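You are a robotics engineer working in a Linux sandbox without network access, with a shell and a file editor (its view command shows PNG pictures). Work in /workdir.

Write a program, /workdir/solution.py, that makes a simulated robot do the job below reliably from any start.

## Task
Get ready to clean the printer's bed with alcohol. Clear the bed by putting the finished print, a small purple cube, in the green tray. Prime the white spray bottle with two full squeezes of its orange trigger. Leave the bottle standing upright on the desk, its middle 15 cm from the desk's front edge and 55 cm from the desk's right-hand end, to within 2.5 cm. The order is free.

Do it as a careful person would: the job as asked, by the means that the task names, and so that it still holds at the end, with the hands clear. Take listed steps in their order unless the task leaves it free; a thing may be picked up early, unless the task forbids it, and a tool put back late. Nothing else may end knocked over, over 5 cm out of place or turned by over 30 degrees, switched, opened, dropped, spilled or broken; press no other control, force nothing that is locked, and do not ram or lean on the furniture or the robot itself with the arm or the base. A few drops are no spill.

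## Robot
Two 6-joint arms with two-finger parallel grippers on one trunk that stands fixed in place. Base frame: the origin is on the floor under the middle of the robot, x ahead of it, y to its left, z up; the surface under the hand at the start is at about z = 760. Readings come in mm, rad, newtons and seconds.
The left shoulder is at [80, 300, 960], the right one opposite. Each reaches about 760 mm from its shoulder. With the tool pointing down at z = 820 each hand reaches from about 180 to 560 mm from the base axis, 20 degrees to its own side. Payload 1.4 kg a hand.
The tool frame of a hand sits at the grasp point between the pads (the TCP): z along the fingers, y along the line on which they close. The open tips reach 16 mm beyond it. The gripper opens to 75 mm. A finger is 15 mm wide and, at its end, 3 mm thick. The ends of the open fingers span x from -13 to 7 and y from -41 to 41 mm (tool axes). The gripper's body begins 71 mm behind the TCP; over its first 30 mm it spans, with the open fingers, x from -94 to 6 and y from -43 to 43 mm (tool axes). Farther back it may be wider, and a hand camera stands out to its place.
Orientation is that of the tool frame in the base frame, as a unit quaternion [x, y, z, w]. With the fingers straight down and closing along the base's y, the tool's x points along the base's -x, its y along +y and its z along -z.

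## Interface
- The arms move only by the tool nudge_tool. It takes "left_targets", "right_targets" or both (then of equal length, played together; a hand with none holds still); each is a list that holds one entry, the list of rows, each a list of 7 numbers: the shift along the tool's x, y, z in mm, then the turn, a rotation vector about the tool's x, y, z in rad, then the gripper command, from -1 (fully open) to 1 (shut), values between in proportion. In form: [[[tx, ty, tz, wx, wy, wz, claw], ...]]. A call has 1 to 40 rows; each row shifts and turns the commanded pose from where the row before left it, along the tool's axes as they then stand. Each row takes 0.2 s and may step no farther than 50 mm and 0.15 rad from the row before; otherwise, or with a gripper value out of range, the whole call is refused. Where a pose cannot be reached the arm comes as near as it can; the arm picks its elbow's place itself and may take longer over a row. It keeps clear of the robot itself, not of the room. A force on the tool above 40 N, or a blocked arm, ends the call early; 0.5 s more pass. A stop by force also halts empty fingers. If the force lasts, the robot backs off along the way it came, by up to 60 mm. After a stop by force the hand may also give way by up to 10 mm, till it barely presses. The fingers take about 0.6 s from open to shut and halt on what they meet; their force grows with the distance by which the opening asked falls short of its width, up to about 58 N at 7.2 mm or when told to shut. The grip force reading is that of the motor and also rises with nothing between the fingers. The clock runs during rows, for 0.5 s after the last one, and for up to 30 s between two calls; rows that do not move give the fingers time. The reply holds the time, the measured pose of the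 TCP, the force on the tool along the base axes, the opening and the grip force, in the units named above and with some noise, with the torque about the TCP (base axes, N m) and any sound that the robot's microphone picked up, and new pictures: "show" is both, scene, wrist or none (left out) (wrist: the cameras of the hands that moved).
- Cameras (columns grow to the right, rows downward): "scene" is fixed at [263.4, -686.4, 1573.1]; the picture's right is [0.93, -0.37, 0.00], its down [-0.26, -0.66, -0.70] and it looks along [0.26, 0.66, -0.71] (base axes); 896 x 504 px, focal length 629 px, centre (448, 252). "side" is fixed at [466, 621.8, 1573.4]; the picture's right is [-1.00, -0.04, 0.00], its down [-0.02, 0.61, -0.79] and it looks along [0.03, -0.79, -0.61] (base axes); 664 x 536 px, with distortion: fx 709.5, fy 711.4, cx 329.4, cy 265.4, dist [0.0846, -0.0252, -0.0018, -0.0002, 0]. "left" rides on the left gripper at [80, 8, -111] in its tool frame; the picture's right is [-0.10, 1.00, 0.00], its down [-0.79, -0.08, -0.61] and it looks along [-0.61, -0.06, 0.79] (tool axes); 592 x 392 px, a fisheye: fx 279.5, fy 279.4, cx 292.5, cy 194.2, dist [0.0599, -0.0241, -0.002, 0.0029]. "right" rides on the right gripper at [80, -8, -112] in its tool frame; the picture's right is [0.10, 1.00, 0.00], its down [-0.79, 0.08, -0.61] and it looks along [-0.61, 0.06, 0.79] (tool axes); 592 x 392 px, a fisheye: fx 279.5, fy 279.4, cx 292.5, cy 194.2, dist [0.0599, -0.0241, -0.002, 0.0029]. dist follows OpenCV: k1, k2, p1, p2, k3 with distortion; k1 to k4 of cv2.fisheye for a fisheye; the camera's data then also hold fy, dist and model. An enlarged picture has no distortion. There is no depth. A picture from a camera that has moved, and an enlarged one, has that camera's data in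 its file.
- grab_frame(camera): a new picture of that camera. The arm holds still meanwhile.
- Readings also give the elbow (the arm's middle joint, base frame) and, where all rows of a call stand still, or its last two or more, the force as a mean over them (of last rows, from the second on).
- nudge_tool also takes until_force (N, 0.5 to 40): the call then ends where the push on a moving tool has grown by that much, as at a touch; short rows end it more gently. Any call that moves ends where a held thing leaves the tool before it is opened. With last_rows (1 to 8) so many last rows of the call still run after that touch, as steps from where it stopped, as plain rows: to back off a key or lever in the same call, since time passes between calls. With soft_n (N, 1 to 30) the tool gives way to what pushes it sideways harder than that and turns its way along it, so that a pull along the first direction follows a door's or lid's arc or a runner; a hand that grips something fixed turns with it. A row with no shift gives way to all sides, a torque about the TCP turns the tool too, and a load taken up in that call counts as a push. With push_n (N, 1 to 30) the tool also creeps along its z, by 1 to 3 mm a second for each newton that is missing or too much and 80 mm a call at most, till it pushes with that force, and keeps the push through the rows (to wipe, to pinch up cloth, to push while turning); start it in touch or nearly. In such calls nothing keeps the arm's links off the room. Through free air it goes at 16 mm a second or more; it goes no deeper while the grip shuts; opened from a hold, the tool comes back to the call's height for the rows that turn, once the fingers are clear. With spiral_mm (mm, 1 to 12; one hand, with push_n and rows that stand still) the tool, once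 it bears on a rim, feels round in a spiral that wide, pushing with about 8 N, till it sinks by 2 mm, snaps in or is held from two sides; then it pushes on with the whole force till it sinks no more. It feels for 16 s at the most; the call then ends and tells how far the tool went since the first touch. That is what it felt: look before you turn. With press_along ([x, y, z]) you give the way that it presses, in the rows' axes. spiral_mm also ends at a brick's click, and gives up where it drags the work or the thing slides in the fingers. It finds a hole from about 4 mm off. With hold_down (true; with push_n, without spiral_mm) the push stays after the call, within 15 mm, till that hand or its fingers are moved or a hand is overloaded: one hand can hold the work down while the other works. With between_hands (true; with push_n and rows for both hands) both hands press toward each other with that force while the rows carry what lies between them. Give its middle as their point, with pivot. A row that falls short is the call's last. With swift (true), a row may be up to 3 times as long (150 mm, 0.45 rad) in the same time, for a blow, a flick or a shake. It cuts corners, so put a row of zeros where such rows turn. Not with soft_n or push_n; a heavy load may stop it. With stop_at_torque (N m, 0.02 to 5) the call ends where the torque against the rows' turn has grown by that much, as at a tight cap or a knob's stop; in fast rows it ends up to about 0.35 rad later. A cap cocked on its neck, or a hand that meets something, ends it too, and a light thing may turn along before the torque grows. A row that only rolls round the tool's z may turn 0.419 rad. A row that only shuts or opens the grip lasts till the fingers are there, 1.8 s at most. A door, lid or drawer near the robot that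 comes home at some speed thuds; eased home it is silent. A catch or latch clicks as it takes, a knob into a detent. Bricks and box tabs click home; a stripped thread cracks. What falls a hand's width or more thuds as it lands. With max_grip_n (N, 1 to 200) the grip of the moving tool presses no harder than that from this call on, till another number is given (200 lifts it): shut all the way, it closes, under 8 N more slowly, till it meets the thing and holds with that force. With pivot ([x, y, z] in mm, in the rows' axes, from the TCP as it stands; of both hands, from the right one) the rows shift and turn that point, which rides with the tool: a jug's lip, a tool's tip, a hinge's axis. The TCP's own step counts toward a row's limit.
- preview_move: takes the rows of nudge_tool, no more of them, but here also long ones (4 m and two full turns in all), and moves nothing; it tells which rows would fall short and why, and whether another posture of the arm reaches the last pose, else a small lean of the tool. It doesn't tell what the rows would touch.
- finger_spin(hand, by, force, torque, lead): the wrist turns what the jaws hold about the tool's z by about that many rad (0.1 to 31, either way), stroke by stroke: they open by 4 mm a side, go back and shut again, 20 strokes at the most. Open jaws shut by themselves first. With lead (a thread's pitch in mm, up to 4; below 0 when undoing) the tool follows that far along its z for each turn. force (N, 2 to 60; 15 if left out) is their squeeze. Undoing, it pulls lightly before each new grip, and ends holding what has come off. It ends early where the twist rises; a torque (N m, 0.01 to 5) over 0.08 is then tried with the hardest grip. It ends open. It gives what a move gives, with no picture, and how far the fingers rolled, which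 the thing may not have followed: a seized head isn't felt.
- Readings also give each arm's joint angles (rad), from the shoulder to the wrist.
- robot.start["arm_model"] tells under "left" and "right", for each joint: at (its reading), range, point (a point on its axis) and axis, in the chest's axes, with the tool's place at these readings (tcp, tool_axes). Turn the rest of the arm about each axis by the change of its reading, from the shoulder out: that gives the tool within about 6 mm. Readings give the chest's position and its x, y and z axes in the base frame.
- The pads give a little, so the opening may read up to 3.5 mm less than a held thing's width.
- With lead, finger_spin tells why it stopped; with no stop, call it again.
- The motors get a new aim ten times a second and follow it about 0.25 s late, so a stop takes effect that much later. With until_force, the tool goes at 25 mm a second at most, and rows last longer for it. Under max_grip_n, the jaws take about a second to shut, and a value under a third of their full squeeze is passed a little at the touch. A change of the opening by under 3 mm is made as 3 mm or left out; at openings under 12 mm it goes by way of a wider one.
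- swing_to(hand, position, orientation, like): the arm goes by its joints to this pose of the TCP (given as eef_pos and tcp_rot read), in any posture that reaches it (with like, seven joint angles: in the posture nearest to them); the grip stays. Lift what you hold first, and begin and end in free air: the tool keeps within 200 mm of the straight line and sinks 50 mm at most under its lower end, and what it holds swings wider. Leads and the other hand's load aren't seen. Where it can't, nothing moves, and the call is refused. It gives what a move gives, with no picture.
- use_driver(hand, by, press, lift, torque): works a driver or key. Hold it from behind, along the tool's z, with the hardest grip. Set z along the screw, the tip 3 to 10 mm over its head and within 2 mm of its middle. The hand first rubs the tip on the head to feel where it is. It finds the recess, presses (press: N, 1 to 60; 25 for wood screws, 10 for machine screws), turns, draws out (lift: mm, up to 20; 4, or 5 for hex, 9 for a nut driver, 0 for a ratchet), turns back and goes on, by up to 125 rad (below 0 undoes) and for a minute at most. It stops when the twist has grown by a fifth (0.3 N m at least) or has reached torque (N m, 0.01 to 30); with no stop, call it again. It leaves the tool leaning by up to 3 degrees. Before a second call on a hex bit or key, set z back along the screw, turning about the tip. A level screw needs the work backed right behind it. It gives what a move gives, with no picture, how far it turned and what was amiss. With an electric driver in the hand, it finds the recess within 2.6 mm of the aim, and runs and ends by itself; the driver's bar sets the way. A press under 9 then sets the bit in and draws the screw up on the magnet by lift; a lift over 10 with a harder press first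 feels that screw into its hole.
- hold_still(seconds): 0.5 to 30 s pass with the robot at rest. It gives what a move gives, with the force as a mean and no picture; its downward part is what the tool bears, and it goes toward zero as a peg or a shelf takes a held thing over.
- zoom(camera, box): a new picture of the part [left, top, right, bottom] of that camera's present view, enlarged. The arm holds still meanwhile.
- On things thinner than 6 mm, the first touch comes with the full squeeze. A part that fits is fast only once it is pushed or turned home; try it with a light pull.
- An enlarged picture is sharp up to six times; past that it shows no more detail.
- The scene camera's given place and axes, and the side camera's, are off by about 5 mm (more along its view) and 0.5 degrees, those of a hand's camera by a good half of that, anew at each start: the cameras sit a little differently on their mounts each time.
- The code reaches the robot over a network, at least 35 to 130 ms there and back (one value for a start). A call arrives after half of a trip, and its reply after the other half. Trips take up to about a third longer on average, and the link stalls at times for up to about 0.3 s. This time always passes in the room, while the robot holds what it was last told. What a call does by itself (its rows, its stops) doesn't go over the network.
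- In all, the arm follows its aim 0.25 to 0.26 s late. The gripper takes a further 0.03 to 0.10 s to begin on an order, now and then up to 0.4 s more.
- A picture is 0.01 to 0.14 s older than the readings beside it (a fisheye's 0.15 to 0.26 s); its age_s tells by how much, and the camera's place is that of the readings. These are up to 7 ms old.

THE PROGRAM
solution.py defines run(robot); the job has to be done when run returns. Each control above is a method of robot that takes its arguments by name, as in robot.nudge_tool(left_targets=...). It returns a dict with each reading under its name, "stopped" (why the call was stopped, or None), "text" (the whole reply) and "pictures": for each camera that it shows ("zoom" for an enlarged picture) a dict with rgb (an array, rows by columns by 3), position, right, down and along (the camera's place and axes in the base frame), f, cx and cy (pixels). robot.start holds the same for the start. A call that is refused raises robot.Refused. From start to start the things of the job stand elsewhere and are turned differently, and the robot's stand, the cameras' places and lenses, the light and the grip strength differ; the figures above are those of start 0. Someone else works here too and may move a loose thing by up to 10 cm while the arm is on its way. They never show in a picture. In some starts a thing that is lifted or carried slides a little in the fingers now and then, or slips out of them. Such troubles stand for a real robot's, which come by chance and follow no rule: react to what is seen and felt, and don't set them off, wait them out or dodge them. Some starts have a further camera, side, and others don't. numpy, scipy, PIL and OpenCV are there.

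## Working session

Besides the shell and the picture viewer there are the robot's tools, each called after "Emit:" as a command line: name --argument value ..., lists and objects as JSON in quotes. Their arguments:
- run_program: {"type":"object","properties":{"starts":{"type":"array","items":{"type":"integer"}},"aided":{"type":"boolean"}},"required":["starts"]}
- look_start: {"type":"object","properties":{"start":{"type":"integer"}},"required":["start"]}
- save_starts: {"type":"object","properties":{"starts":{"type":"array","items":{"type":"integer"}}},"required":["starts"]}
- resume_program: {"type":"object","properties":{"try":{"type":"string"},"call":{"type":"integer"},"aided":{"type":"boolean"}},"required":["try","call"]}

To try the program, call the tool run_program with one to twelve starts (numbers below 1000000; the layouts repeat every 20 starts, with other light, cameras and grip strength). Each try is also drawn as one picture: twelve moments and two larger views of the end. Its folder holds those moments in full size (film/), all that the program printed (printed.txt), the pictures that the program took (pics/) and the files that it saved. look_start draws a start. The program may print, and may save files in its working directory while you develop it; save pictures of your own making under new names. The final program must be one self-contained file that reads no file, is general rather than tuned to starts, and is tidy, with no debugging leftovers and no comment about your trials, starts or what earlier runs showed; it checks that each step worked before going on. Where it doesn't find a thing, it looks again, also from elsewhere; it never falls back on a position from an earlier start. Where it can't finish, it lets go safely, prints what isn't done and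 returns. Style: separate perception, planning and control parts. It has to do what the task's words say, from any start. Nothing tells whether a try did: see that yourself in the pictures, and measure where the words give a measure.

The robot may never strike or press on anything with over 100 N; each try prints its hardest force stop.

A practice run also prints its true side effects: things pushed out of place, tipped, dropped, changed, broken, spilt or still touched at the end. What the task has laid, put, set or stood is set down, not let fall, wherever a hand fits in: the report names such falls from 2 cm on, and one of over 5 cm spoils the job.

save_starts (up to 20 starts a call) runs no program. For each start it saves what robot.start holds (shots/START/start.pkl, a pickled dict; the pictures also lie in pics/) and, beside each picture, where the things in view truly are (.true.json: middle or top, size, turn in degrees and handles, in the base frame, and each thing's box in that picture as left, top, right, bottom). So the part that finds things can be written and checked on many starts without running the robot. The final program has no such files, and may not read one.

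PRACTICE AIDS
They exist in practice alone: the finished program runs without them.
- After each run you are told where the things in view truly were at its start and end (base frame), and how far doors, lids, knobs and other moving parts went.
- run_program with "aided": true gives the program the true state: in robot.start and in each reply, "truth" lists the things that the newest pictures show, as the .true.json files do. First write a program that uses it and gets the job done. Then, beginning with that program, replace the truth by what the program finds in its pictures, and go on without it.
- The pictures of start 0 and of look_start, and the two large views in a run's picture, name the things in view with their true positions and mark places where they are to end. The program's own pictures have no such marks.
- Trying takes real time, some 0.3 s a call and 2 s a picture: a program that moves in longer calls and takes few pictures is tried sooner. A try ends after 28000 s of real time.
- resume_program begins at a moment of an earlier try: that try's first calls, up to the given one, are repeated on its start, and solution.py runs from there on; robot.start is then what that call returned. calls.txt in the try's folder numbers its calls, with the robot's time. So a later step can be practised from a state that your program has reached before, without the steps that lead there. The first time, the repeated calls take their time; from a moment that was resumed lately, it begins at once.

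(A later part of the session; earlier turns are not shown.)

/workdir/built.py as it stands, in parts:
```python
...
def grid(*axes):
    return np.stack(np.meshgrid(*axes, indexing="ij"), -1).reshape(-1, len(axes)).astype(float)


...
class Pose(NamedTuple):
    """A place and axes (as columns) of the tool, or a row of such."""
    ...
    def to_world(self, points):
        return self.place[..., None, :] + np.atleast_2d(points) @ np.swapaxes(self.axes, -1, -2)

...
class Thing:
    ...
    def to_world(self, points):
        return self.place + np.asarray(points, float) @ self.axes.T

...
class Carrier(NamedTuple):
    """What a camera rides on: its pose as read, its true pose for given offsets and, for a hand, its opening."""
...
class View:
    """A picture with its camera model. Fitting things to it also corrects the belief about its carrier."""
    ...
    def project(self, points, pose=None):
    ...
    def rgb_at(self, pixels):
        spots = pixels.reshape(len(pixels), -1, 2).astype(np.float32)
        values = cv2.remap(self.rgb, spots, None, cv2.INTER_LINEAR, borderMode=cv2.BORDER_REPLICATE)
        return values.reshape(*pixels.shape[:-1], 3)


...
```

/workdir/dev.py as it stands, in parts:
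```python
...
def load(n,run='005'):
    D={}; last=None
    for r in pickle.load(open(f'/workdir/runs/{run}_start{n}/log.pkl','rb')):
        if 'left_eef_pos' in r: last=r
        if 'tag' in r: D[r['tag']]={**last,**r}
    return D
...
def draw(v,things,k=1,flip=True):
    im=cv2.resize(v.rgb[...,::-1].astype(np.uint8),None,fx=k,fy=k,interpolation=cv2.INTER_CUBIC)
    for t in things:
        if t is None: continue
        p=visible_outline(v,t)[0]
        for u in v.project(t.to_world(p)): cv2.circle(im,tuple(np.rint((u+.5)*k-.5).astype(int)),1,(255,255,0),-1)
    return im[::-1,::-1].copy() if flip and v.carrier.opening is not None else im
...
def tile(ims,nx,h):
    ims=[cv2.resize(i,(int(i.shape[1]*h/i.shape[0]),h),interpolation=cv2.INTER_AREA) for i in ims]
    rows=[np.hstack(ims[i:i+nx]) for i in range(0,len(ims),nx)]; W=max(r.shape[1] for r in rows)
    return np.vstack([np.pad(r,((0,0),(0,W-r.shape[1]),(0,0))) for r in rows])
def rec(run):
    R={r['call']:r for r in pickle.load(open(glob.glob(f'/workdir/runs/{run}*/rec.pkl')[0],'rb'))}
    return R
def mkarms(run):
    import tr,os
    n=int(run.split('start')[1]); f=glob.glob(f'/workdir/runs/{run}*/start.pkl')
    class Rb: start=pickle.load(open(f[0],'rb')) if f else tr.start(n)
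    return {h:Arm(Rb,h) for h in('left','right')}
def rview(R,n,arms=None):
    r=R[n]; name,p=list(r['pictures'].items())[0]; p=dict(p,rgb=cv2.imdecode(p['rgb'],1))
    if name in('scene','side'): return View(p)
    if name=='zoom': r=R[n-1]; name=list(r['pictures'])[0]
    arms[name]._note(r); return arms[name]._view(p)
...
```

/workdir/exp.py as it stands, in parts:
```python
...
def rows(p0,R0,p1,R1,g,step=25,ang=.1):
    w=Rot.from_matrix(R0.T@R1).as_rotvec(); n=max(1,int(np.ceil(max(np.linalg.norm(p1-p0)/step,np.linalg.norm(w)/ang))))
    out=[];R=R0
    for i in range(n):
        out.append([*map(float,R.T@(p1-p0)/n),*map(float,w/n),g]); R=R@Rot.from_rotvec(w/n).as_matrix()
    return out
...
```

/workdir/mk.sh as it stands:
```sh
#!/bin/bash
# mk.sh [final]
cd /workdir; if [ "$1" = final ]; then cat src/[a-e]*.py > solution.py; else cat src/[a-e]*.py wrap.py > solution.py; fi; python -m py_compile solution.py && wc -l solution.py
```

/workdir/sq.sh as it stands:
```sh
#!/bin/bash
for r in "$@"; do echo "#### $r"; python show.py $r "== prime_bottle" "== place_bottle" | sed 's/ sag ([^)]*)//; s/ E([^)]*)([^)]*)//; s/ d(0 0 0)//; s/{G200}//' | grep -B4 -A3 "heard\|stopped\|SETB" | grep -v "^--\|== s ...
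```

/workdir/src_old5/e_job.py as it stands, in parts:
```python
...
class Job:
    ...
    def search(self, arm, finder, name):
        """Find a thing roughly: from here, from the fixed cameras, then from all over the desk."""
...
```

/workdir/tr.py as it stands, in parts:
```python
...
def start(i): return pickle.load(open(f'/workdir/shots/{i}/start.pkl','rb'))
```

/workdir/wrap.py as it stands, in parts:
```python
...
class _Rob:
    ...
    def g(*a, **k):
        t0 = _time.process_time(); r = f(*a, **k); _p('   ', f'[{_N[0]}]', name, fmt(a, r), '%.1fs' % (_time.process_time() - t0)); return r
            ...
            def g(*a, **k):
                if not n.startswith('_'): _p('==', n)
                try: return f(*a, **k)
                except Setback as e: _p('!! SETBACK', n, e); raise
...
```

```bash
cd /workdir && f(){ grep -v " r n[12] " | sed 's/ E([^)]*)([^)]*)//' | cut -c1-200; }; sed -n '/== prime_bottle/,$p' runs/027_start60/dbg.txt | f | head -52; echo; grep -n "T bottle" runs/027_start60/dbg.txt | head -20
```

```text
== prime_bottle
  51 86.0 l n2 d(0 0 0) -> (328.6 269.7 1059.4) y0 p50 F(1 0 0) w75.0 g0.1 {'max_grip_n': 200} 
== sightings
    [51] plan_path (532 136 1006) c119 m91 0.0s
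  52 89.5 l n14 d(182 -170 -49) -> (535.4 135.6 1005.7) y-19 p45 F(-9 3 -3) w75.0 g0.0  
        miss (3.3 -0.2 -0.2) sag (2 -2 2 6 -4 3) 
    [53] find_bottle bottle(685 76 760) y272 m0.81 err(3 -6 -0) y2 2.1s
    [53] plan_neck_grasp (15 0 174) y93 p4 0.0s
    [53] plan_path (597 53 912) c49 m83 0.0s
  54 93.5 l n10 d(20 -77 -96) -> (538.7 128.4 992.1) y-17 p42 F(5 -1 1) w75.0 g0.1   left hand out of reach, approached as far as the arm can: row 2 (row 2: the arm would meet the other arm; short by 
  55 94.4 swing (539 128 992) -> (538.6 129.0 990.8) F(-4 1 -1) w75.0 g0.1  
!! SETBACK prime_bottle the left arm was at the end of its reach
== prime_bottle
  56 95.4 l n2 d(0 0 0) -> (538.7 129.0 990.9) y-17 p42 F(-1 1 -1) w75.0 g0.1 {'max_grip_n': 200} 
== sightings
    [56] plan_path (530 132 1006) c109 m92 0.0s
  57 96.7 l n3 d(-8 5 27) -> (528.6 131.7 1009.8) y-20 p43 F(-0 -1 -3) w75.0 g0.1  
        miss (-0.8 -1.2 -0.4) sag (2 5 -15 14 -0 2) 
    [58] find_bottle bottle(687 78 760) y271 m0.82 err(5 -5 0) y1 1.9s
    [58] plan_neck_grasp (15 0 174) y93 p4 0.0s
    [58] plan_path (598 55 912) c49 m82 0.0s
  59 100.5 l n10 d(35 -77 -108) -> (537.4 123.3 1000.2) y-17 p38 F(5 -1 1) w75.0 g0.0   left hand out of reach, approached as far as the arm can: row 2 (row 2: the arm would meet the other arm; short 
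  60 101.4 swing (537 123 1000) -> (537.3 123.8 998.9) F(-0 1 -1) w75.0 g0.0  
!! SETBACK prime_bottle the left arm was at the end of its reach
== prime_bottle
  61 102.5 l n2 d(0 0 0) -> (537.3 123.8 999.0) y-17 p38 F(-1 0 -1) w75.0 g0.0 {'max_grip_n': 200} 
== sightings
    [61] plan_path (532 132 1006) c109 m91 0.0s
  62 103.6 l n2 d(-5 10 9) -> (531.2 132.7 1010.2) y-19 p43 F(-6 3 -3) w75.0 g0.2  
        miss (0.4 -0.7 -0.6) sag (-2 -3 -1 2 6 -1) 
    [63] find_bottle bottle(686 76 760) y270 m0.82 err(4 -7 -0) y0 1.7s
    [63] plan_neck_grasp (15 0 174) y93 p4 0.0s
    [63] plan_path (597 55 912) c49 m79 0.0s
  64 107.2 l n10 d(24 -74 -97) -> (536.4 125.1 997.5) y-16 p39 F(5 -2 1) w75.0 g0.1   left hand out of reach, approached as far as the arm can: row 2 (row 2: the arm would meet the other arm; short by
  65 108.1 swing (536 125 997) -> (536.6 125.5 996.5) F(-1 0 -1) w75.0 g0.1  
!! SETBACK prime_bottle the left arm was at the end of its reach
== prime_bottle
  66 109.1 l n2 d(0 0 0) -> (536.6 125.5 996.6) y-16 p39 F(-0 2 -0) w75.0 g0.2 {'max_grip_n': 200} 
== sightings
    [66] plan_path (531 131 1006) c110 m91 0.0s
  67 110.2 l n2 d(-5 7 10) -> (528.6 131.3 1008.7) y-18 p43 F(-8 3 -4) w75.0 g0.1  
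        miss (-0.9 -0.7 -0.9) sag (1 3 -11 9 -1 4) 
    [68] find_bottle bottle(686 77 760) y272 m0.78 err(4 -5 0) y2 2.0s
    [68] find_bottle bottle(684 78 760) y273 m0.78 err(2 -4 -0) y3 1.9s
    [68] find_bottle bottle(687 83 760) y277 m0.78 err(5 1 0) y7 2.0s
    [68] find_bottle bottle(687 83 760) y276 m0.78 err(5 0 0) y6 2.0s
    [68] find_bottle bottle(686 74 760) y271 m0.79 err(4 -9 0) y1 2.2s
    [68] find_bottle bottle(684 68 760) y266 m0.78 err(2 -14 0) y-4 1.9s
    [68] find_bottle bottle(683 71 760) y268 m0.78 err(1 -11 0) y-2 1.9s
    [68] plan_neck_grasp (15 0 174) y93 p4 0.0s
    [68] plan_path (597 54 912) c49 m82 0.0s
  69 126.1 l n10 d(25 -77 -97) -> (534.6 126.9 999.6) y-16 p40 F(4 -1 0) w75.0 g0.0   left hand out of reach, approached as far as the arm can: row 2 (row 2: the arm would meet the other arm; short by

424:      T bottle [682.0, 72.0, 873.0] 90.0 tilt 0
426:      T bottle [682.0, 72.0, 873.0] 90.0 tilt 1
433:      T bottle [682.0, 73.0, 873.0] 90.0 tilt 1
436:      T bottle [681.0, 73.0, 873.0] 90.0 tilt 1
439:      T bottle [682.0, 73.0, 875.0] 90.0 tilt 1
442:      T bottle [683.0, 72.0, 887.0] 90.0 tilt 1
445:      T bottle [673.0, 85.0, 883.0] 90.0 tilt 1
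448:      T bottle [664.0, 98.0, 885.0] 90.0 tilt 1
451:      T bottle [656.0, 113.0, 885.0] 90.0 tilt 1
454:      T bottle [649.0, 127.0, 884.0] 90.0 tilt 1
457:      T bottle [640.0, 138.0, 886.0] 90.0 tilt 1
460:      T bottle [631.0, 154.0, 885.0] 90.0 tilt 1
463:      T bottle [624.0, 166.0, 885.0] 90.0 tilt 1
466:      T bottle [616.0, 180.0, 887.0] 90.0 tilt 1
469:      T bottle [609.0, 194.0, 884.0] 90.0 tilt 1
472:      T bottle [600.0, 207.0, 886.0] 90.0 tilt 1
475:      T bottle [592.0, 221.0, 885.0] 90.0 tilt 2
478:      T bottle [585.0, 233.0, 887.0] 90.0 tilt 1
481:      T bottle [576.0, 247.0, 885.0] 90.0 tilt 2
484:      T bottle [569.0, 260.0, 889.0] 90.0 tilt 1
```

```bash
cd /workdir && f(){ grep -v "miss (\| r n[12] " | sed 's/ E([^)]*)([^)]*)//' | cut -c1-170; }; sed -n '/== squeeze/,$p' runs/027_start95/dbg.txt | f | head -75 | tail -68; grep -n "T tray" -B3 runs/027_start95/dbg.txt | cut -c1-150 | head
```

```text
  51 82.7 l n4 d(0 0 0) -> (583.6 185.8 910.0) y3 p5 F(-1 -0 1) w62.7 g0.8 {'max_grip_n': 200} 
      T trig -0.0
      T bottle [585.0, 194.0, 872.0] 90.0 tilt 0
  52 83.9 l n2 d(0 0 0) -> (583.6 185.6 910.0) y3 p5 F(-2 1 1) w74.9 g0.1 {'max_grip_n': 200} 
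== centre_on_neck
    [53] again bottle(584 205 760) y269 m0.73 err(-1 1 0) y-1 axis(-23.3 14.4 -1.4)
== squeeze
  54 86.1 l n2 d(0 0 0) -> (583.6 185.3 910.0) y3 p5 F(-1 0 0) w63.0 g0.2 {'max_grip_n': 200} 
  55 88.1 l n4 d(0 0 0) -> (583.7 188.5 909.5) y3 p5 F(-2 0 0) w51.8 g25.4 {'max_grip_n': 200}  heard: click
      T trig 20.0
      T bottle [585.0, 192.0, 873.0] 90.0 tilt 1
  56 89.2 l n2 d(0 0 0) -> (583.7 188.6 909.5) y3 p5 F(-2 1 2) w51.5 g49.2 {'max_grip_n': 200} 
  57 91.2 l n4 d(0 0 0) -> (584.0 186.0 909.7) y3 p5 F(-1 0 1) w62.7 g0.4 {'max_grip_n': 200} 
      T trig -0.0
      T bottle [584.0, 193.0, 873.0] 90.0 tilt 2
  58 92.4 l n2 d(0 0 0) -> (584.2 186.0 909.7) y3 p5 F(-1 -0 2) w74.9 g0.0 {'max_grip_n': 200} 
      T bottle [584.0, 189.0, 872.0] 89.0 tilt 0
== centre_on_neck
    [59] again bottle(584 201 760) y270 m0.72 err(-0 2 -0) y1 axis(-23.3 9.3 -2.4)
  60 94.3 l n2 d(-0 -7 5) -> (582.6 179.8 913.5) y4 p4 F(-3 2 2) w74.9 g0.0  
  61 95.7 l n4 d(0 0 0) -> (582.6 179.7 913.6) y4 p4 F(-2 1 2) w74.9 g0.1 {'max_grip_n': 200} 
  62 97.7 l n7 d(-64 -4 6) -> (520.9 175.9 912.6) y4 p5 F(4 -0 -3) w74.9 g0.1  
== place_bottle
== overview
    [62] plan_path (426 225 986) (330 270 1060) c22 m43 0.8s
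  63 102.4 l n16 d(-104 97 204) -> (328.4 268.1 1060.1) y3 p50 F(-4 2 -4) w74.9 g0.1  
    [65] find_tray tray(664 -202 760) y71 m0.99 err(17 -0 -0) y0 0.6s
    [65] find_desk desk(449 -517 760) y0 m0.00 err(19 -7 0) y0 1.6s
    [65] fit tray(663 -206 760) y71 m0.97 err(16 -4 -0) y-0 | desk(446 -517 760) y0 m0.87 err(16 -7 -0) y0
    [65] find_desk desk(446 -519 760) y-0 m0.00 err(16 -9 0) y0 1.4s
    [65] fit tray(663 -208 760) y71 m0.97 err(16 -6 -0) y-0 | desk(446 -520 760) y0 m0.87 err(16 -10 0) y0
    [65] find_bottle bottle(599 191 760) y268 m0.82 err(14 -8 -0) y-1 1.2s
    [65] survey bottle(599 191 760) y268 m0.82 err(14 -8 -0) y-1 GOAL miss seen (3.3 153.6) true (4.0 151.5)
== carry_bottle
  66 111.2 l n2 d(0 0 0) -> (328.6 268.3 1060.3) y3 p50 F(-1 0 -1) w48.6 g0.1 {'max_grip_n': 200} 
== sightings
    [66] plan_path (438 223 1006) c126 m89 0.0s
  67 113.4 l n8 d(104 -61 -47) -> (433.6 221.2 1006.4) y-8 p46 F(-3 1 -2) w48.6 g0.1  
    [68] find_bottle bottle(595 194 760) y268 m0.88 err(10 -4 -0) y-1 1.2s
    [68] plan_neck_grasp (0 0 160) y90 p4 0.1s
    [68] plan_path (501 198 905) c52 m26 0.0s
  69 117.9 l n9 d(101 -23 -75) -> (502.8 193.0 902.7) y-1 p5 F(-0 1 2) w48.6 g0.0  
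    [70] again bottle(586 198 760) y269 m0.81 err(2 -1 0) y-0 axis(-37.8 5.6 78.2)
  71 120.2 l n3 d(29 4 5) -> (528.5 195.1 905.3) y0 p4 F(-3 0 2) w48.6 g0.1  
    [72] again bottle(585 201 760) y268 m0.78 err(1 2 0) y-1 axis(-30.8 2.5 53.6)
  73 122.4 l n3 d(26 1 -0) -> (554.6 197.1 906.5) y-1 p5 F(-3 -0 1) w48.6 g0.1  
    [74] again bottle(584 200 760) y269 m0.78 err(0 2 -0) y-0 axis(-27.4 -0.1 26.3)
  75 124.7 l n4 d(24 -1 -2) -> (577.8 196.2 905.1) y-1 p4 F(-3 0 2) w48.6 g0.0  
  76 126.5 l n3 d(0 0 0) -> (578.6 197.3 903.4) y-1 p5 F(-2 -0 1) w29.1 g37.7 {'max_grip_n': 40.0} 
      T bottle [585.0, 190.0, 873.0] 90.0 tilt 1
  77 127.3 swing (588 196 947) -> (577.6 198.1 906.1) F(1 -1 -9) w29.1 g38.3  
      T bottle [582.0, 190.0, 873.0] 90.0 tilt 2
  78 128.1 swing (590 196 958) -> (577.7 198.0 906.3) F(-1 1 -7) w29.1 g37.9  
  79 128.9 swing (592 198 965) -> (578.4 198.9 906.5) F(-4 1 -6) w29.1 g37.9  
      T bottle [583.0, 191.0, 873.0] 90.0 tilt 2
  80 129.7 swing (589 195 967) -> (578.0 198.5 906.9) F(2 -2 -7) w29.1 g38.2  
      T bottle [583.0, 192.0, 873.0] 90.0 tilt 2
  81 130.5 swing (590 192 974) -> (578.4 196.4 909.5) F(2 0 -8) w29.1 g38.1  
      T bottle [584.0, 191.0, 875.0] 90.0 tilt 2
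  82 131.2 swing (590 192 981) -> (578.8 196.4 913.6) F(5 -0 -9) w29.1 g37.7  
      T bottle [584.0, 191.0, 879.0] 90.0 tilt 1
  83 132.0 swing (590 196 986) -> (579.9 198.3 922.8) F(2 -1 -8) w29.1 g38.1  
      T bottle [585.0, 190.0, 889.0] 90.0 tilt 1
  84 132.8 swing (591 177 977) -> (579.1 180.7 924.3) F(-5 3 -3) w29.1 g37.8  
      T bottle [585.0, 175.0, 891.0] 90.0 tilt 1
  85 133.8 swing (590 162 972) -> (588.3 173.4 954.9) F(1 -0 1) w0.0 g0.1 stopped (left hand): the held thing left the tool; the commanded pose is now the measured one 
      T bottle [751.0, 157.0, 786.0] 72.0 tilt 90
  86 134.5 swing (588 173 955) -> (588.2 173.1 954.4) F(1 0 0) w0.0 g0.0  
68-        miss (1.9 -0.4 2.1) sag (3 2 8 -2 -5 6) 
69-  27 48.2 r n3 d(0 4 -14) -> (616.7 -247.1 781.7) y54 p50 F(-6 -1 3) w19.2 g24.3  
70-      T cube [613.0, -252.0, 778.0] -36.0 tilt 27
71:      T tray [647.0, -202.0, 775.0] -109.0 tilt 0
```

```bash
cd /workdir && cat > t69.py <<'E'
import glob,re,numpy as np,sys
P=lambda l: [float(x) for x in re.findall(r'-?\d+\.?\d*',l)]
for d in sorted(glob.glob('runs/0[12][0-9]_*')):
    try: L=open(d+'/dbg.txt').read().split('\n')
    except: continue
    if int(d[5:8])<18: continue
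    for k,l in enumerate(L):
        if l.startswith('!! SETBACK carry_bottle') and ('slipped' in l or 'left the tool' in l):
            i=max(j for j in range(k) if "'max_grip_n': 40.0" in L[j]); rows=[]
            for j in range(i,k):
                if ' swing ' in L[j] or j==i:
                    m=re.search(r'-> \(([^)]*)\).* w([\d.]+) g([\d.]+)',L[j]); t=next((x for x in L[j+1:j+3] if 'T bottle' in x),None)
                    rows.append((P(m[1]),float(m[2]),float(m[3]),P(t) if t else rows[-1][3] if rows else [0]*5))
            z=[r[3][2]-r[0][2] for r in rows]; e=next((n for n in range(1,len(rows)) if z[n]-z[n-1]<-5 or abs(rows[n][1]-rows[0][1])>2),len(rows)-1)
            print(d[5:],'w0',rows[0][1],'hop',e)
            for r in rows[e-1:e+2]: print('    tcp',r[0],'w',r[1],'g',r[2],'rel',np.round(np.subtract(r[3][:3],r[0])),'z',r[3][2],'tilt',r[3][4])
E
python t69.py; sed -n '1,/== prime_bottle/p' runs/027_start60/dbg.txt | grep -v "miss (" | sed 's/ E([^)]*)([^)]*)//' | cut -c1-150 | (head -18; echo ...; tail -8)
```

```text
018_start7 w0 32.2 hop 0
    tcp [473.6, 85.9, 904.9] w 32.2 g 35.3 rel [  1.  -8. -32.] z 873.0 tilt 1.0
022_start33 w0 30.8 hop 8
    tcp [621.2, 132.3, 940.1] w 30.8 g 32.4 rel [ 13. -11. -55.] z 885.0 tilt 1.0
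    tcp [612.1, 121.6, 948.7] w 33.8 g 30.2 rel [ 11.  -4. -75.] z 874.0 tilt 5.0
    tcp [616.9, 120.0, 946.2] w 33.8 g 29.4 rel [ 10.  -4. -72.] z 874.0 tilt 5.0
024_start48 w0 31.6 hop 6
    tcp [606.4, 56.3, 918.8] w 31.6 g 39.7 rel [  8.  -5. -46.] z 873.0 tilt 1.0
    tcp [609.5, 54.2, 936.0] w 33.9 g 1.1 rel [ 10.  -4. -63.] z 873.0 tilt 2.0
    tcp [607.6, 56.0, 939.1] w 33.4 g 41.6 rel [  6.  -3. -65.] z 874.0 tilt 5.0
025_start52 w0 31.4 hop 6
    tcp [633.8, 122.7, 892.7] w 31.4 g 33.5 rel [-11. -10. -19.] z 874.0 tilt 1.0
    tcp [636.3, 118.9, 906.2] w 33.3 g 0.2 rel [-11.  -6. -33.] z 873.0 tilt 2.0
    tcp [635.2, 119.3, 909.4] w 33.0 g 32.8 rel [-13.  -5. -36.] z 873.0 tilt 4.0
025_start54 w0 30.9 hop 6
    tcp [577.4, 190.4, 921.1] w 30.9 g 34.2 rel [  9.  -4. -45.] z 876.0 tilt 1.0
    tcp [580.0, 190.8, 934.5] w 33.6 g 33.7 rel [  9.  -1. -60.] z 874.0 tilt 6.0
    tcp [583.7, 190.9, 931.7] w 33.6 g 33.9 rel [  9.  -2. -58.] z 874.0 tilt 5.0
025_start55 w0 30.9 hop 6
    tcp [576.7, 191.1, 911.5] w 30.9 g 39.4 rel [  4.  -5. -36.] z 876.0 tilt 0.0
    tcp [576.9, 190.1, 921.4] w 32.5 g 1.4 rel [  4.  -2. -41.] z 880.0 tilt 3.0
    tcp [577.9, 179.4, 924.6] w 33.5 g 38.6 rel [  3.  -0. -50.] z 875.0 tilt 6.0
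027_start60 w0 30.6 hop 10
    tcp [517.1, 300.4, 928.2] w 30.6 g 34.6 rel [  7.  -6. -42.] z 886.0 tilt 1.0
    tcp [526.7, 286.8, 956.4] w 4.0 g 0.1 rel [ 76.  -1. -96.] z 860.0 tilt 41.0
    tcp [526.6, 286.7, 955.9] w 0.0 g 0.1 rel [ 150.   -2. -173.] z 783.0 tilt 95.0
027_start95 w0 29.1 hop 9
    tcp [579.1, 180.7, 924.3] w 29.1 g 37.8 rel [  6.  -6. -33.] z 891.0 tilt 1.0
    tcp [588.3, 173.4, 954.9] w 0.0 g 0.1 rel [ 163.  -16. -169.] z 786.0 tilt 90.0
    tcp [588.2, 173.1, 954.4] w 0.0 g 0.0 rel [ 165.  -18. -172.] z 782.0 tilt 95.0
    [0] find_mount (-1.0 -1.1 -0.7) 0.0s
    [0] find_mount (-2.3 -2.2 -0.1) 0.0s
== raise_hands
  1 3.8 l n15 d(-154 -32 120) -> (329.7 270.3 1060.4) y0 p50 F(3 -1 4) w75.0 g0.0  
  2 7.6 r n16 d(-143 111 92) -> (286.7 -189.7 999.5) y0 p72 F(3 1 2) w75.0 g0.1  
== get_bearings
== overview
  3 9.0 r n2 d(0 0 0) -> (285.9 -188.9 999.2) y-0 p72 F(2 1 2) w13.7 g0.0 {'max_grip_n': 200} 
    [4] find_tray tray(536 -299 760) y12 m0.99 err(5 7 -0) y1 0.5s
    [4] find_desk desk(384 -281 760) y2 m0.00 err(4 229 0) y2 1.3s
    [4] fit tray(534 -305 760) y11 m0.99 err(3 1 0) y-0 | desk(382 -275 760) y0 m0.76 err(2 235 -0) y0
    [4] find_desk desk(382 -285 760) y0 m0.00 err(2 225 0) y0 1.1s
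    [4] fit tray(534 -304 760) y11 m0.99 err(3 2 -0) y-0 | desk(382 -286 760) y0 m0.69 err(2 224 0) y0
    [4] find_bottle bottle(687 82 760) y272 m0.98 err(5 -1 0) y2 0.9s
    [4] survey bottle(687 82 760) y272 m0.98 err(5 -1 0) y2 GOAL miss seen (155.7 -189.3) true (152.0 35.5)
== clear_bed
  5 15.4 r n2 d(0 0 0) -> (285.8 -189.0 999.1) y-0 p72 F(2 1 0) w75.0 g0.1 {'max_grip_n': 200} 
== inspect_tray
...
```

```bash
cd /workdir && sed -n '176,190p;203,265p' src/a_head.py; sed -n '82,88p' runs/027_start95/calls.txt | cut -c1-330; cp solution.py sol_dev_027.py; cat > solution.py <<'E'
def run(robot):
    r=robot.start
    for k in range(14):
        r=robot.grab_frame(camera='scene')
        b=[t for t in r.get('truth',[]) if t['name']=='alcohol spray']
        print(r.get('t'),r.get('left_eef_pos'),r.get('left_gripper_width'),r.get('left_gripper_force'),b and (b[0]['centre'],b[0]['tilt']))
E
```

```text
    def axes(self):
        return turn(self.yaw * UP)

    def to_world(self, points):
        return self.place + np.asarray(points, float) @ self.axes.T

    def to_own(self, points):
        return (np.asarray(points, float) - self.place) @ self.axes


PURPLE, GREEN, ORANGE, WHITE, WOOD, DARK = range(6)

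# From the desk's front right corner: the lower edge of its top's front face, and its right-hand end.
DESK = Edges(WOOD, (((0, 20, -DESK_THICKNESS), (0, 740, -DESK_THICKNESS), 90), ((330, 0, 0), (10, 0, 0), 54)))

# The bottle's x runs from its axis toward the nozzle.
BOTTLE_HEIGHT, BOTTLE_MIDDLE = 225.0, np.array([7.0, 0.0, 0.0])
COLLAR_RADIUS, COLLAR_Z = 16.5, 173.0
TRIGGER_PIVOT, TRIGGER_FRONT, TRIGGER_STROKE = np.array([36.5, 0.0, 203.0]), 47.0, 20 * DEG
BOTTLE_TRUNK = (
    Part(lathe((164, 0, 16.5, 16.5), (182, 0, 16.5, 16.5)), ORANGE),
    Part(lathe((182, 0, 11, 11), (195, 0, 11, 11)), ORANGE),
    Part(lathe((134, -0.5, 14, 14), (164, -0.5, 14, 14)), WHITE, 0.5),
    Part(lathe((0, -3, 33, 23.5), (6, -3.5, 41.5, 26.5), (79.5, -2.5, 41.5, 26.5), (91, -2.5, 38, 25),
               (138, -0.5, 14, 14)), WHITE, 0.5),
)
BOTTLE_HEAD = (
    Part(plate([(45, 207), (59, 207), (59, 221), (45, 221)], 7.7), ORANGE),
    Part(plate([(-16.5, 193), (12, 195), (45, 204), (45, 223.5), (43.5, 225), (-18, 225), (-29, 219.5)], 11), WHITE, 0.5),
    Part(plate([(-39.5, 188), (-34, 182.7), (-16.5, 193), (-29, 219.5)], 11), WHITE, 0.5),
)
TRIGGER = (
    plate([(32, 201), (41.4, 201), (47, 175), (41, 175)], 6.5),
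    plate([(41, 175), (47, 175), (43.4, 156), (38.7, 156)], 6.5),
)


def trigger_parts(pulled):
    swing = turn([0, pulled, 0])
    return tuple(Part(TRIGGER_PIVOT + (piece - TRIGGER_PIVOT) @ swing.T, ORANGE) for piece in TRIGGER)


BOTTLE = Shape(BOTTLE_TRUNK + BOTTLE_HEAD + trigger_parts(0.0), 2.5)

FULL_OPENING = 75.0
CAMERA_IN_TOOL, CAMERA_TILT = np.array([80.0, 0.0, -111.0]), 37.7 * DEG
# Sections of a finger in the tool's frame: z, the x of its slanted edge, its thickness.
FINGER_SECTIONS = ((16, -5.5, 3), (-12, -30, 7), (-33, -50, 16), (-45, -65, 22), (-55, -95, 27), (-72, -95, 27))
FINGER_BACK = 6.5
# A finger's inner and outer edge as its hand's camera sees them; y counts from the pad.
FINGER_EDGES = (((-7.6, -0.1, 11.2), (-18.1, -0.1, -0.8), (-40.0, 1.5, -24.8)),
                ((7.9, 2.0, 11.2), (7.9, 6.4, -13.5), (7.9, 19.4, -44.8)))


def hand_parts(opening):
    """The fingers and the gripper's body in the tool's frame."""
    parts = [Part(grid((-97, 6), (-48, 48), (-100, -68))), Part(grid((-73, -15), (-29, 29), (-200, -100)))]
    for side in (-1, 1):
        for sections in (FINGER_SECTIONS[:3], FINGER_SECTIONS[2:]):
            parts.append(Part([(x, side * (opening / 2 + y), z) for z, edge, thick in sections
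                               for x in (FINGER_BACK, edge) for y in (0, thick)]))
    return parts


def hand_spheres(opening):
    """Spheres that cover the hand, as middle and radius in the tool's frame: the fingers' and the rest."""
    depths, edges, thicknesses = np.array(FINGER_SECTIONS[::-1], float).T
    fingers = []
    for z in np.arange(14, -60, -9):
        edge, thick = np.interp(z, depths, edges), np.interp(z, depths, thicknesses)
        for x, side in grid(np.linspace(edge + thick / 2, FINGER_BACK - thick / 2, 3), (-1, 1)):
            fingers.append((x, side * (opening + thick) / 2, z, 0.6 * thick))
    body = grid((-80, -45, -11), (-31, 0, 31), [-85], [20])
    wrist = np.vstack([grid([-44], [0], (-125, -165, -205), [32]), [-108, 0, -170, 42]])
    camera = np.vstack([grid((15, 35, 55), [0], [-116], [12]), grid([84], (-8, 8), [-121], [18])])
    return np.array(fingers), np.vstack([body, wrist, camera])


82 131.2 s swing_to
83 132.0 s swing_to
84 132.8 s swing_to
85 133.8 s swing_to
86 134.5 s swing_to
87 135.3 s swing_to
88 136.1 s swing_to
```

Emit:
resume_program --try "027_start95" --call 84 --aided true

```text
start 95: the program ran to its end; ended at 134 s after 14 calls; force stops 0; side effects: spray tipped; picture: runs/028_start95/film.png
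truly, at the start (base frame, mm): test cube middle [738.0, -161.0, 918.0], turned -74.0 degrees; finished parts tray middle [646.0, -202.0, 775.0], turned -110.0 degrees; alcohol spray trigger middle [584.0, 165.0, 940.0], turned to -0.0 degrees (shut 0.0, open 20.0); alcohol spray middle [584.0, 196.0, 872.0], turned 90.0 degrees; oak desk middle [846.0, 395.0, 380.0], turned -90.0 degrees; printed bracket middle [599.0, -194.0, 782.0], turned -98.0 degrees; printed gear middle [671.0, -271.0, 767.0], turned -70.0 degrees; printed bracket middle [617.0, -130.0, 782.0], turned -110.0 degrees; test cube middle [653.0, -171.0, 774.0], turned -93.0 degrees; front right levelling wheel middle [730.0, -285.0, 875.0], turned to -0.0 degrees (shut -1080.0, open 1080.0); test cube middle [672.0, -139.0, 774.0], turned -110.0 degrees; printed gear middle [708.0, -194.0, 767.0], turned -90.0 degrees; printed bracket middle [745.0, 290.0, 778.0], turned -66.0 degrees; printed gear middle [719.0, -151.0, 767.0], turned -110.0 degrees; front left levelling wheel middle [730.0, -113.0, 875.0], turned to -0.0 degrees (shut -1080.0, open 1080.0); test cube middle [760.0, 408.0, 770.0], turned -39.0 degrees
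truly, at the end (base frame, mm): test cube middle [608.0, -254.0, 774.0], turned -36.0 degrees; finished parts tray middle [647.0, -202.0, 775.0], turned -109.0 degrees; alcohol spray trigger middle [801.0, 106.0, 776.0], turned to -0.0 degrees (shut 0.0, open 20.0); alcohol spray middle [749.0, 159.0, 783.0], turned 69.0 degrees; oak desk middle [846.0, 395.0, 380.0], turned -90.0 degrees; printed bracket middle [745.0, 290.0, 778.0], turned -66.0 degrees; printed bracket middle [600.0, -194.0, 782.0], turned -97.0 degrees; front left levelling wheel middle [730.0, -113.0, 875.0], turned to 0.0 degrees (shut -1080.0, open 1080.0); test cube middle [760.0, 408.0, 770.0], turned -39.0 degrees; left hot end fan middle [826.0, 0.0, 1130.0], turned to 0.0 degrees (shut 0.0, open 360.0); printer start button middle [829.0, -50.0, 869.0], slid to -0.0 (shut 0.0, open 2.0); menu knob middle [829.0, -50.0, 865.0], turned to 0.0 degrees (shut 0.0, open 280.0); failed print middle [840.0, 345.0, 767.0], turned -90.0 degrees; printed bracket middle [618.0, -130.0, 782.0], turned -109.0 degrees; light bar switch middle [842.0, -32.0, 803.0], turned to 13.0 degrees (shut -13.0, open 13.0); test cube middle [653.0, -170.0, 774.0], turned -92.0 degrees
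truly, parts that move: alcohol spray trigger turns from 0 (shut) to 20 (open) degrees: -0 at the start, -0 to 20 on the way, -0 at the end; front right levelling wheel turns from -1080 (shut) to 1080 (open) degrees: -0 at the start, -0 to -0 on the way, 0 at the end; front left levelling wheel turns from -1080 (shut) to 1080 (open) degrees: -0 at the start, -0 to -0 on the way, 0 at the end; print bed slides from -50 (shut) to 110 (open) mm: 110 at the start, 110 to 110 on the way, 110 at the end; printer start button slides from 0 (shut) to 2 (open) mm: -0 at the start, -0 to -0 on the way, -0 at the end; menu knob turns from 0 (shut) to 280 (open) degrees: 0 at the start, 0 to 0 on the way, 0 at the end; rear left levelling wheel turns from -1080 (shut) to 1080 (open) degrees: -0 at the start, -0 to -0 on the way, 0 at the end; light bar switch turns from -13 (shut) to 13 (open) degrees: 13 at the start, 13 to 13 on the way, 13 at the end
None None None None ([585.0, 175.0, 891.0], 1)
None None None None ([585.0, 175.0, 891.0], 1)
None None None None ([587.0, 175.0, 888.0], 2)
None None None None ([601.0, 175.0, 876.0], 12)
None None None None ([620.0, 172.0, 873.0], 22)
None None None None ([642.0, 167.0, 866.0], 33)
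None None None None ([672.0, 165.0, 848.0], 51)
None None None None ([710.0, 162.0, 790.0], 88)
None None None None ([723.0, 158.0, 808.0], 99)
None None None None ([732.0, 154.0, 807.0], 95)
None None None None ([741.0, 153.0, 787.0], 96)
None None None None ([748.0, 159.0, 786.0], 96)
None None None None ([748.0, 161.0, 787.0], 91)
None None None None ([749.0, 159.0, 784.0], 95)
```

```bash
cd /workdir && wc -l solution.py sol_dev_027.py && ls runs/028_start95 runs/028_start95/pics | head -50 && cat runs/028_start95/calls.txt | tail -16
```

```text
    6 solution.py
 1740 sol_dev_027.py
 1746 total
runs/028_start95:
calls.txt
film
film.png
pics
printed.txt
solution.py

runs/028_start95/pics:
106_scene.json
106_scene.png
107_scene.json
107_scene.png
108_scene.json
108_scene.png
109_scene.json
109_scene.png
110_scene.json
110_scene.png
111_scene.json
111_scene.png
112_scene.json
112_scene.png
113_scene.json
113_scene.png
114_scene.json
114_scene.png
115_scene.json
115_scene.png
116_scene.json
116_scene.png
117_scene.json
117_scene.png
118_scene.json
118_scene.png
119_scene.json
119_scene.png
83 132.0 s swing_to
84 132.8 s swing_to
85 132.9 s grab_frame
86 133.0 s grab_frame
87 133.0 s grab_frame
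88 133.1 s grab_frame
89 133.2 s grab_frame
90 133.3 s grab_frame
91 133.3 s grab_frame
92 133.4 s grab_frame
93 133.5 s grab_frame
94 133.5 s grab_frame
95 133.6 s grab_frame
96 133.7 s grab_frame
97 133.8 s grab_frame
98 133.8 s grab_frame
```

```bash
cd /workdir && ./mk.sh && python - <<'E'
import cv2,json,numpy as np
j=json.load(open('runs/028_start95/pics/106_scene.json'))
d=np.array([585,180,900.])-j['position']; u=j['cx']+j['f']*(d@j['right'])/(d@j['along']); v=j['cy']+j['f']*(d@j['down'])/(d@j['along'])
print(u,v); x,y=int(u),int(v)
ims=[cv2.resize(cv2.imread(f'runs/028_start95/pics/{n}_scene.png')[max(0,y-55):y+65,x-60:x+60],None,fx=3.3,fy=3.3,interpolation=cv2.INTER_CUBIC) for n in range(107,115)]
cv2.imwrite('/tmp/v.png',np.vstack([np.hstack(ims[:4]),np.hstack(ims[4:])]))
E
```

```text
1740 solution.py
393.2479343608576 167.3673109764893
```

View /tmp/v.png

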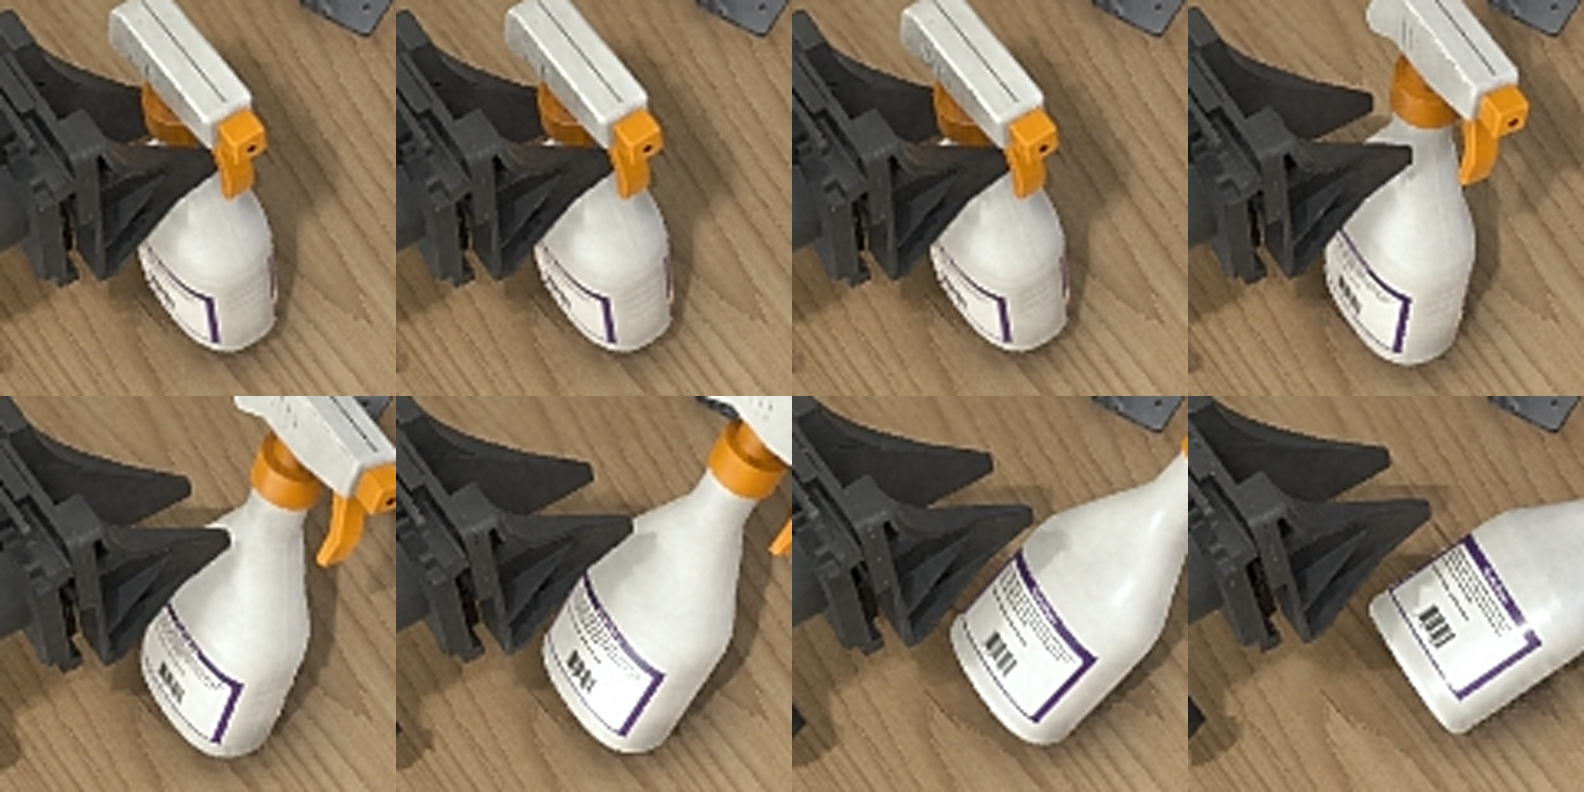

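```bash
cd /workdir
cat > t70.py <<'E'
from dev import *
import os
fs=sorted(glob.glob('runs/0*/start.pkl'))+sorted(glob.glob('shots/*/start.pkl'))
seen={}
for f in fs: seen[f.split('/')[1].split('start')[-1]]=f
A=[]; ims=[]
for n,f in seen.items():
    s=pickle.load(open(f,'rb'))
    if 'arm_model' not in s: continue
    for h in 'left','right':
        p=s['pictures'][h]; rd=Pose(np.array(s[h+'_eef_pos']),Rotation.from_quat(s[h+'_tcp_rot']).as_matrix())
        v=View(p,Carrier(rd,lambda o:rd,75.))
        px=v.project(rd.to_world(grid([6],np.arange(-24,25,2),np.arange(-94,-73))))
        c=v.rgb_at(px[None])[0].mean(0); A.append((c[0]/c[1],c[2]/c[1],c[1]))
        if n in('60','3') and h=='right':
            im=draw(v,[],1,False)
            for u in px[::7]: cv2.circle(im,tuple(u.astype(int)),1,(255,255,0),-1)
            ims.append(im); print(n,A[-1])
A=np.array(A); print(len(A),A.mean(0),A.std(0),A.min(0),A.max(0))
print(np.round(s['arm_model']['left']['range'],2).tolist())
R=rec('027_start60'); v=rview(R,4,mkarms('027_start60')); ims=[ims[-1],draw(v,[],1,False)]
cv2.imwrite('/tmp/v.png',tile(ims,2,392))
E
OMP_NUM_THREADS=1 python t70.py; grep -n "meet the other" runs/027_start60/dbg.txt | head -2 | cut -c1-330; grep -v "miss (" runs/027_start60/dbg.txt | grep -B9 -m1 "== prime_bottle" | cut -c1-220
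```

```text
60 (np.float32(0.8814777), np.float32(1.0054617), np.float32(45.59486))
3 (np.float32(1.0347146), np.float32(0.9557149), np.float32(48.928528))
164 [ 1.0499189  0.9201103 47.71324  ] [0.04298448 0.04289573 8.910682  ] [ 0.8814777   0.81134003 29.02639   ] [ 1.1865176  1.0088348 74.367455 ]
[[-2.58, 3.02], [-1.54, 2.06], [0.0, 0.0], [0.03, 3.05], [-1.54, 1.54], [0.03, 3.11], [-2.06, 2.06]]
125:  54 93.5 l n10 d(20 -77 -96) -> (538.7 128.4 992.1) y-17 p42 F(5 -1 1) w75.0 g0.1   left hand out of reach, approached as far as the arm can: row 2 (row 2: the arm would meet the other arm; short by 12.0 mm and 0.087 rad)
137:  59 100.5 l n10 d(35 -77 -108) -> (537.4 123.3 1000.2) y-17 p38 F(5 -1 1) w75.0 g0.0   left hand out of reach, approached as far as the arm can: row 2 (row 2: the arm would meet the other arm; short by 9.0 mm and 0.052 rad)
  46 74.7 r n10 d(-71 -147 0) -> (293.7 -319.2 1063.4) y-2 p71 F(1 1 1) w75.0 g0.0  
    [47] find_cube None E(0.1 0.1 -2.0)(-2 1 -0) 0.0s
    [47] plan_path (444 -369 1049) c225 m28 0.0s
  48 78.3 r n10 d(158 -60 -11) -> (446.5 -370.4 1045.6) y-8 p66 F(-8 2 -5) w75.0 g0.1  
    [49] find_cube None E(0.3 0.1 -2.0)(-2 1 1) 0.0s
!! SETBACK inspect_cube the cube was not found within reach
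!! SETBACK clear_bed the cube was not found within reach
    [49] plan_path (342 34 1019) (342 34 1019) c201 m3 0.4s
  50 85.0 r n24 d(-160 389 -14) -> (344.1 35.4 1018.9) y2 p72 F(-6 -6 -5) w75.0 g0.1  
== prime_bottle
```

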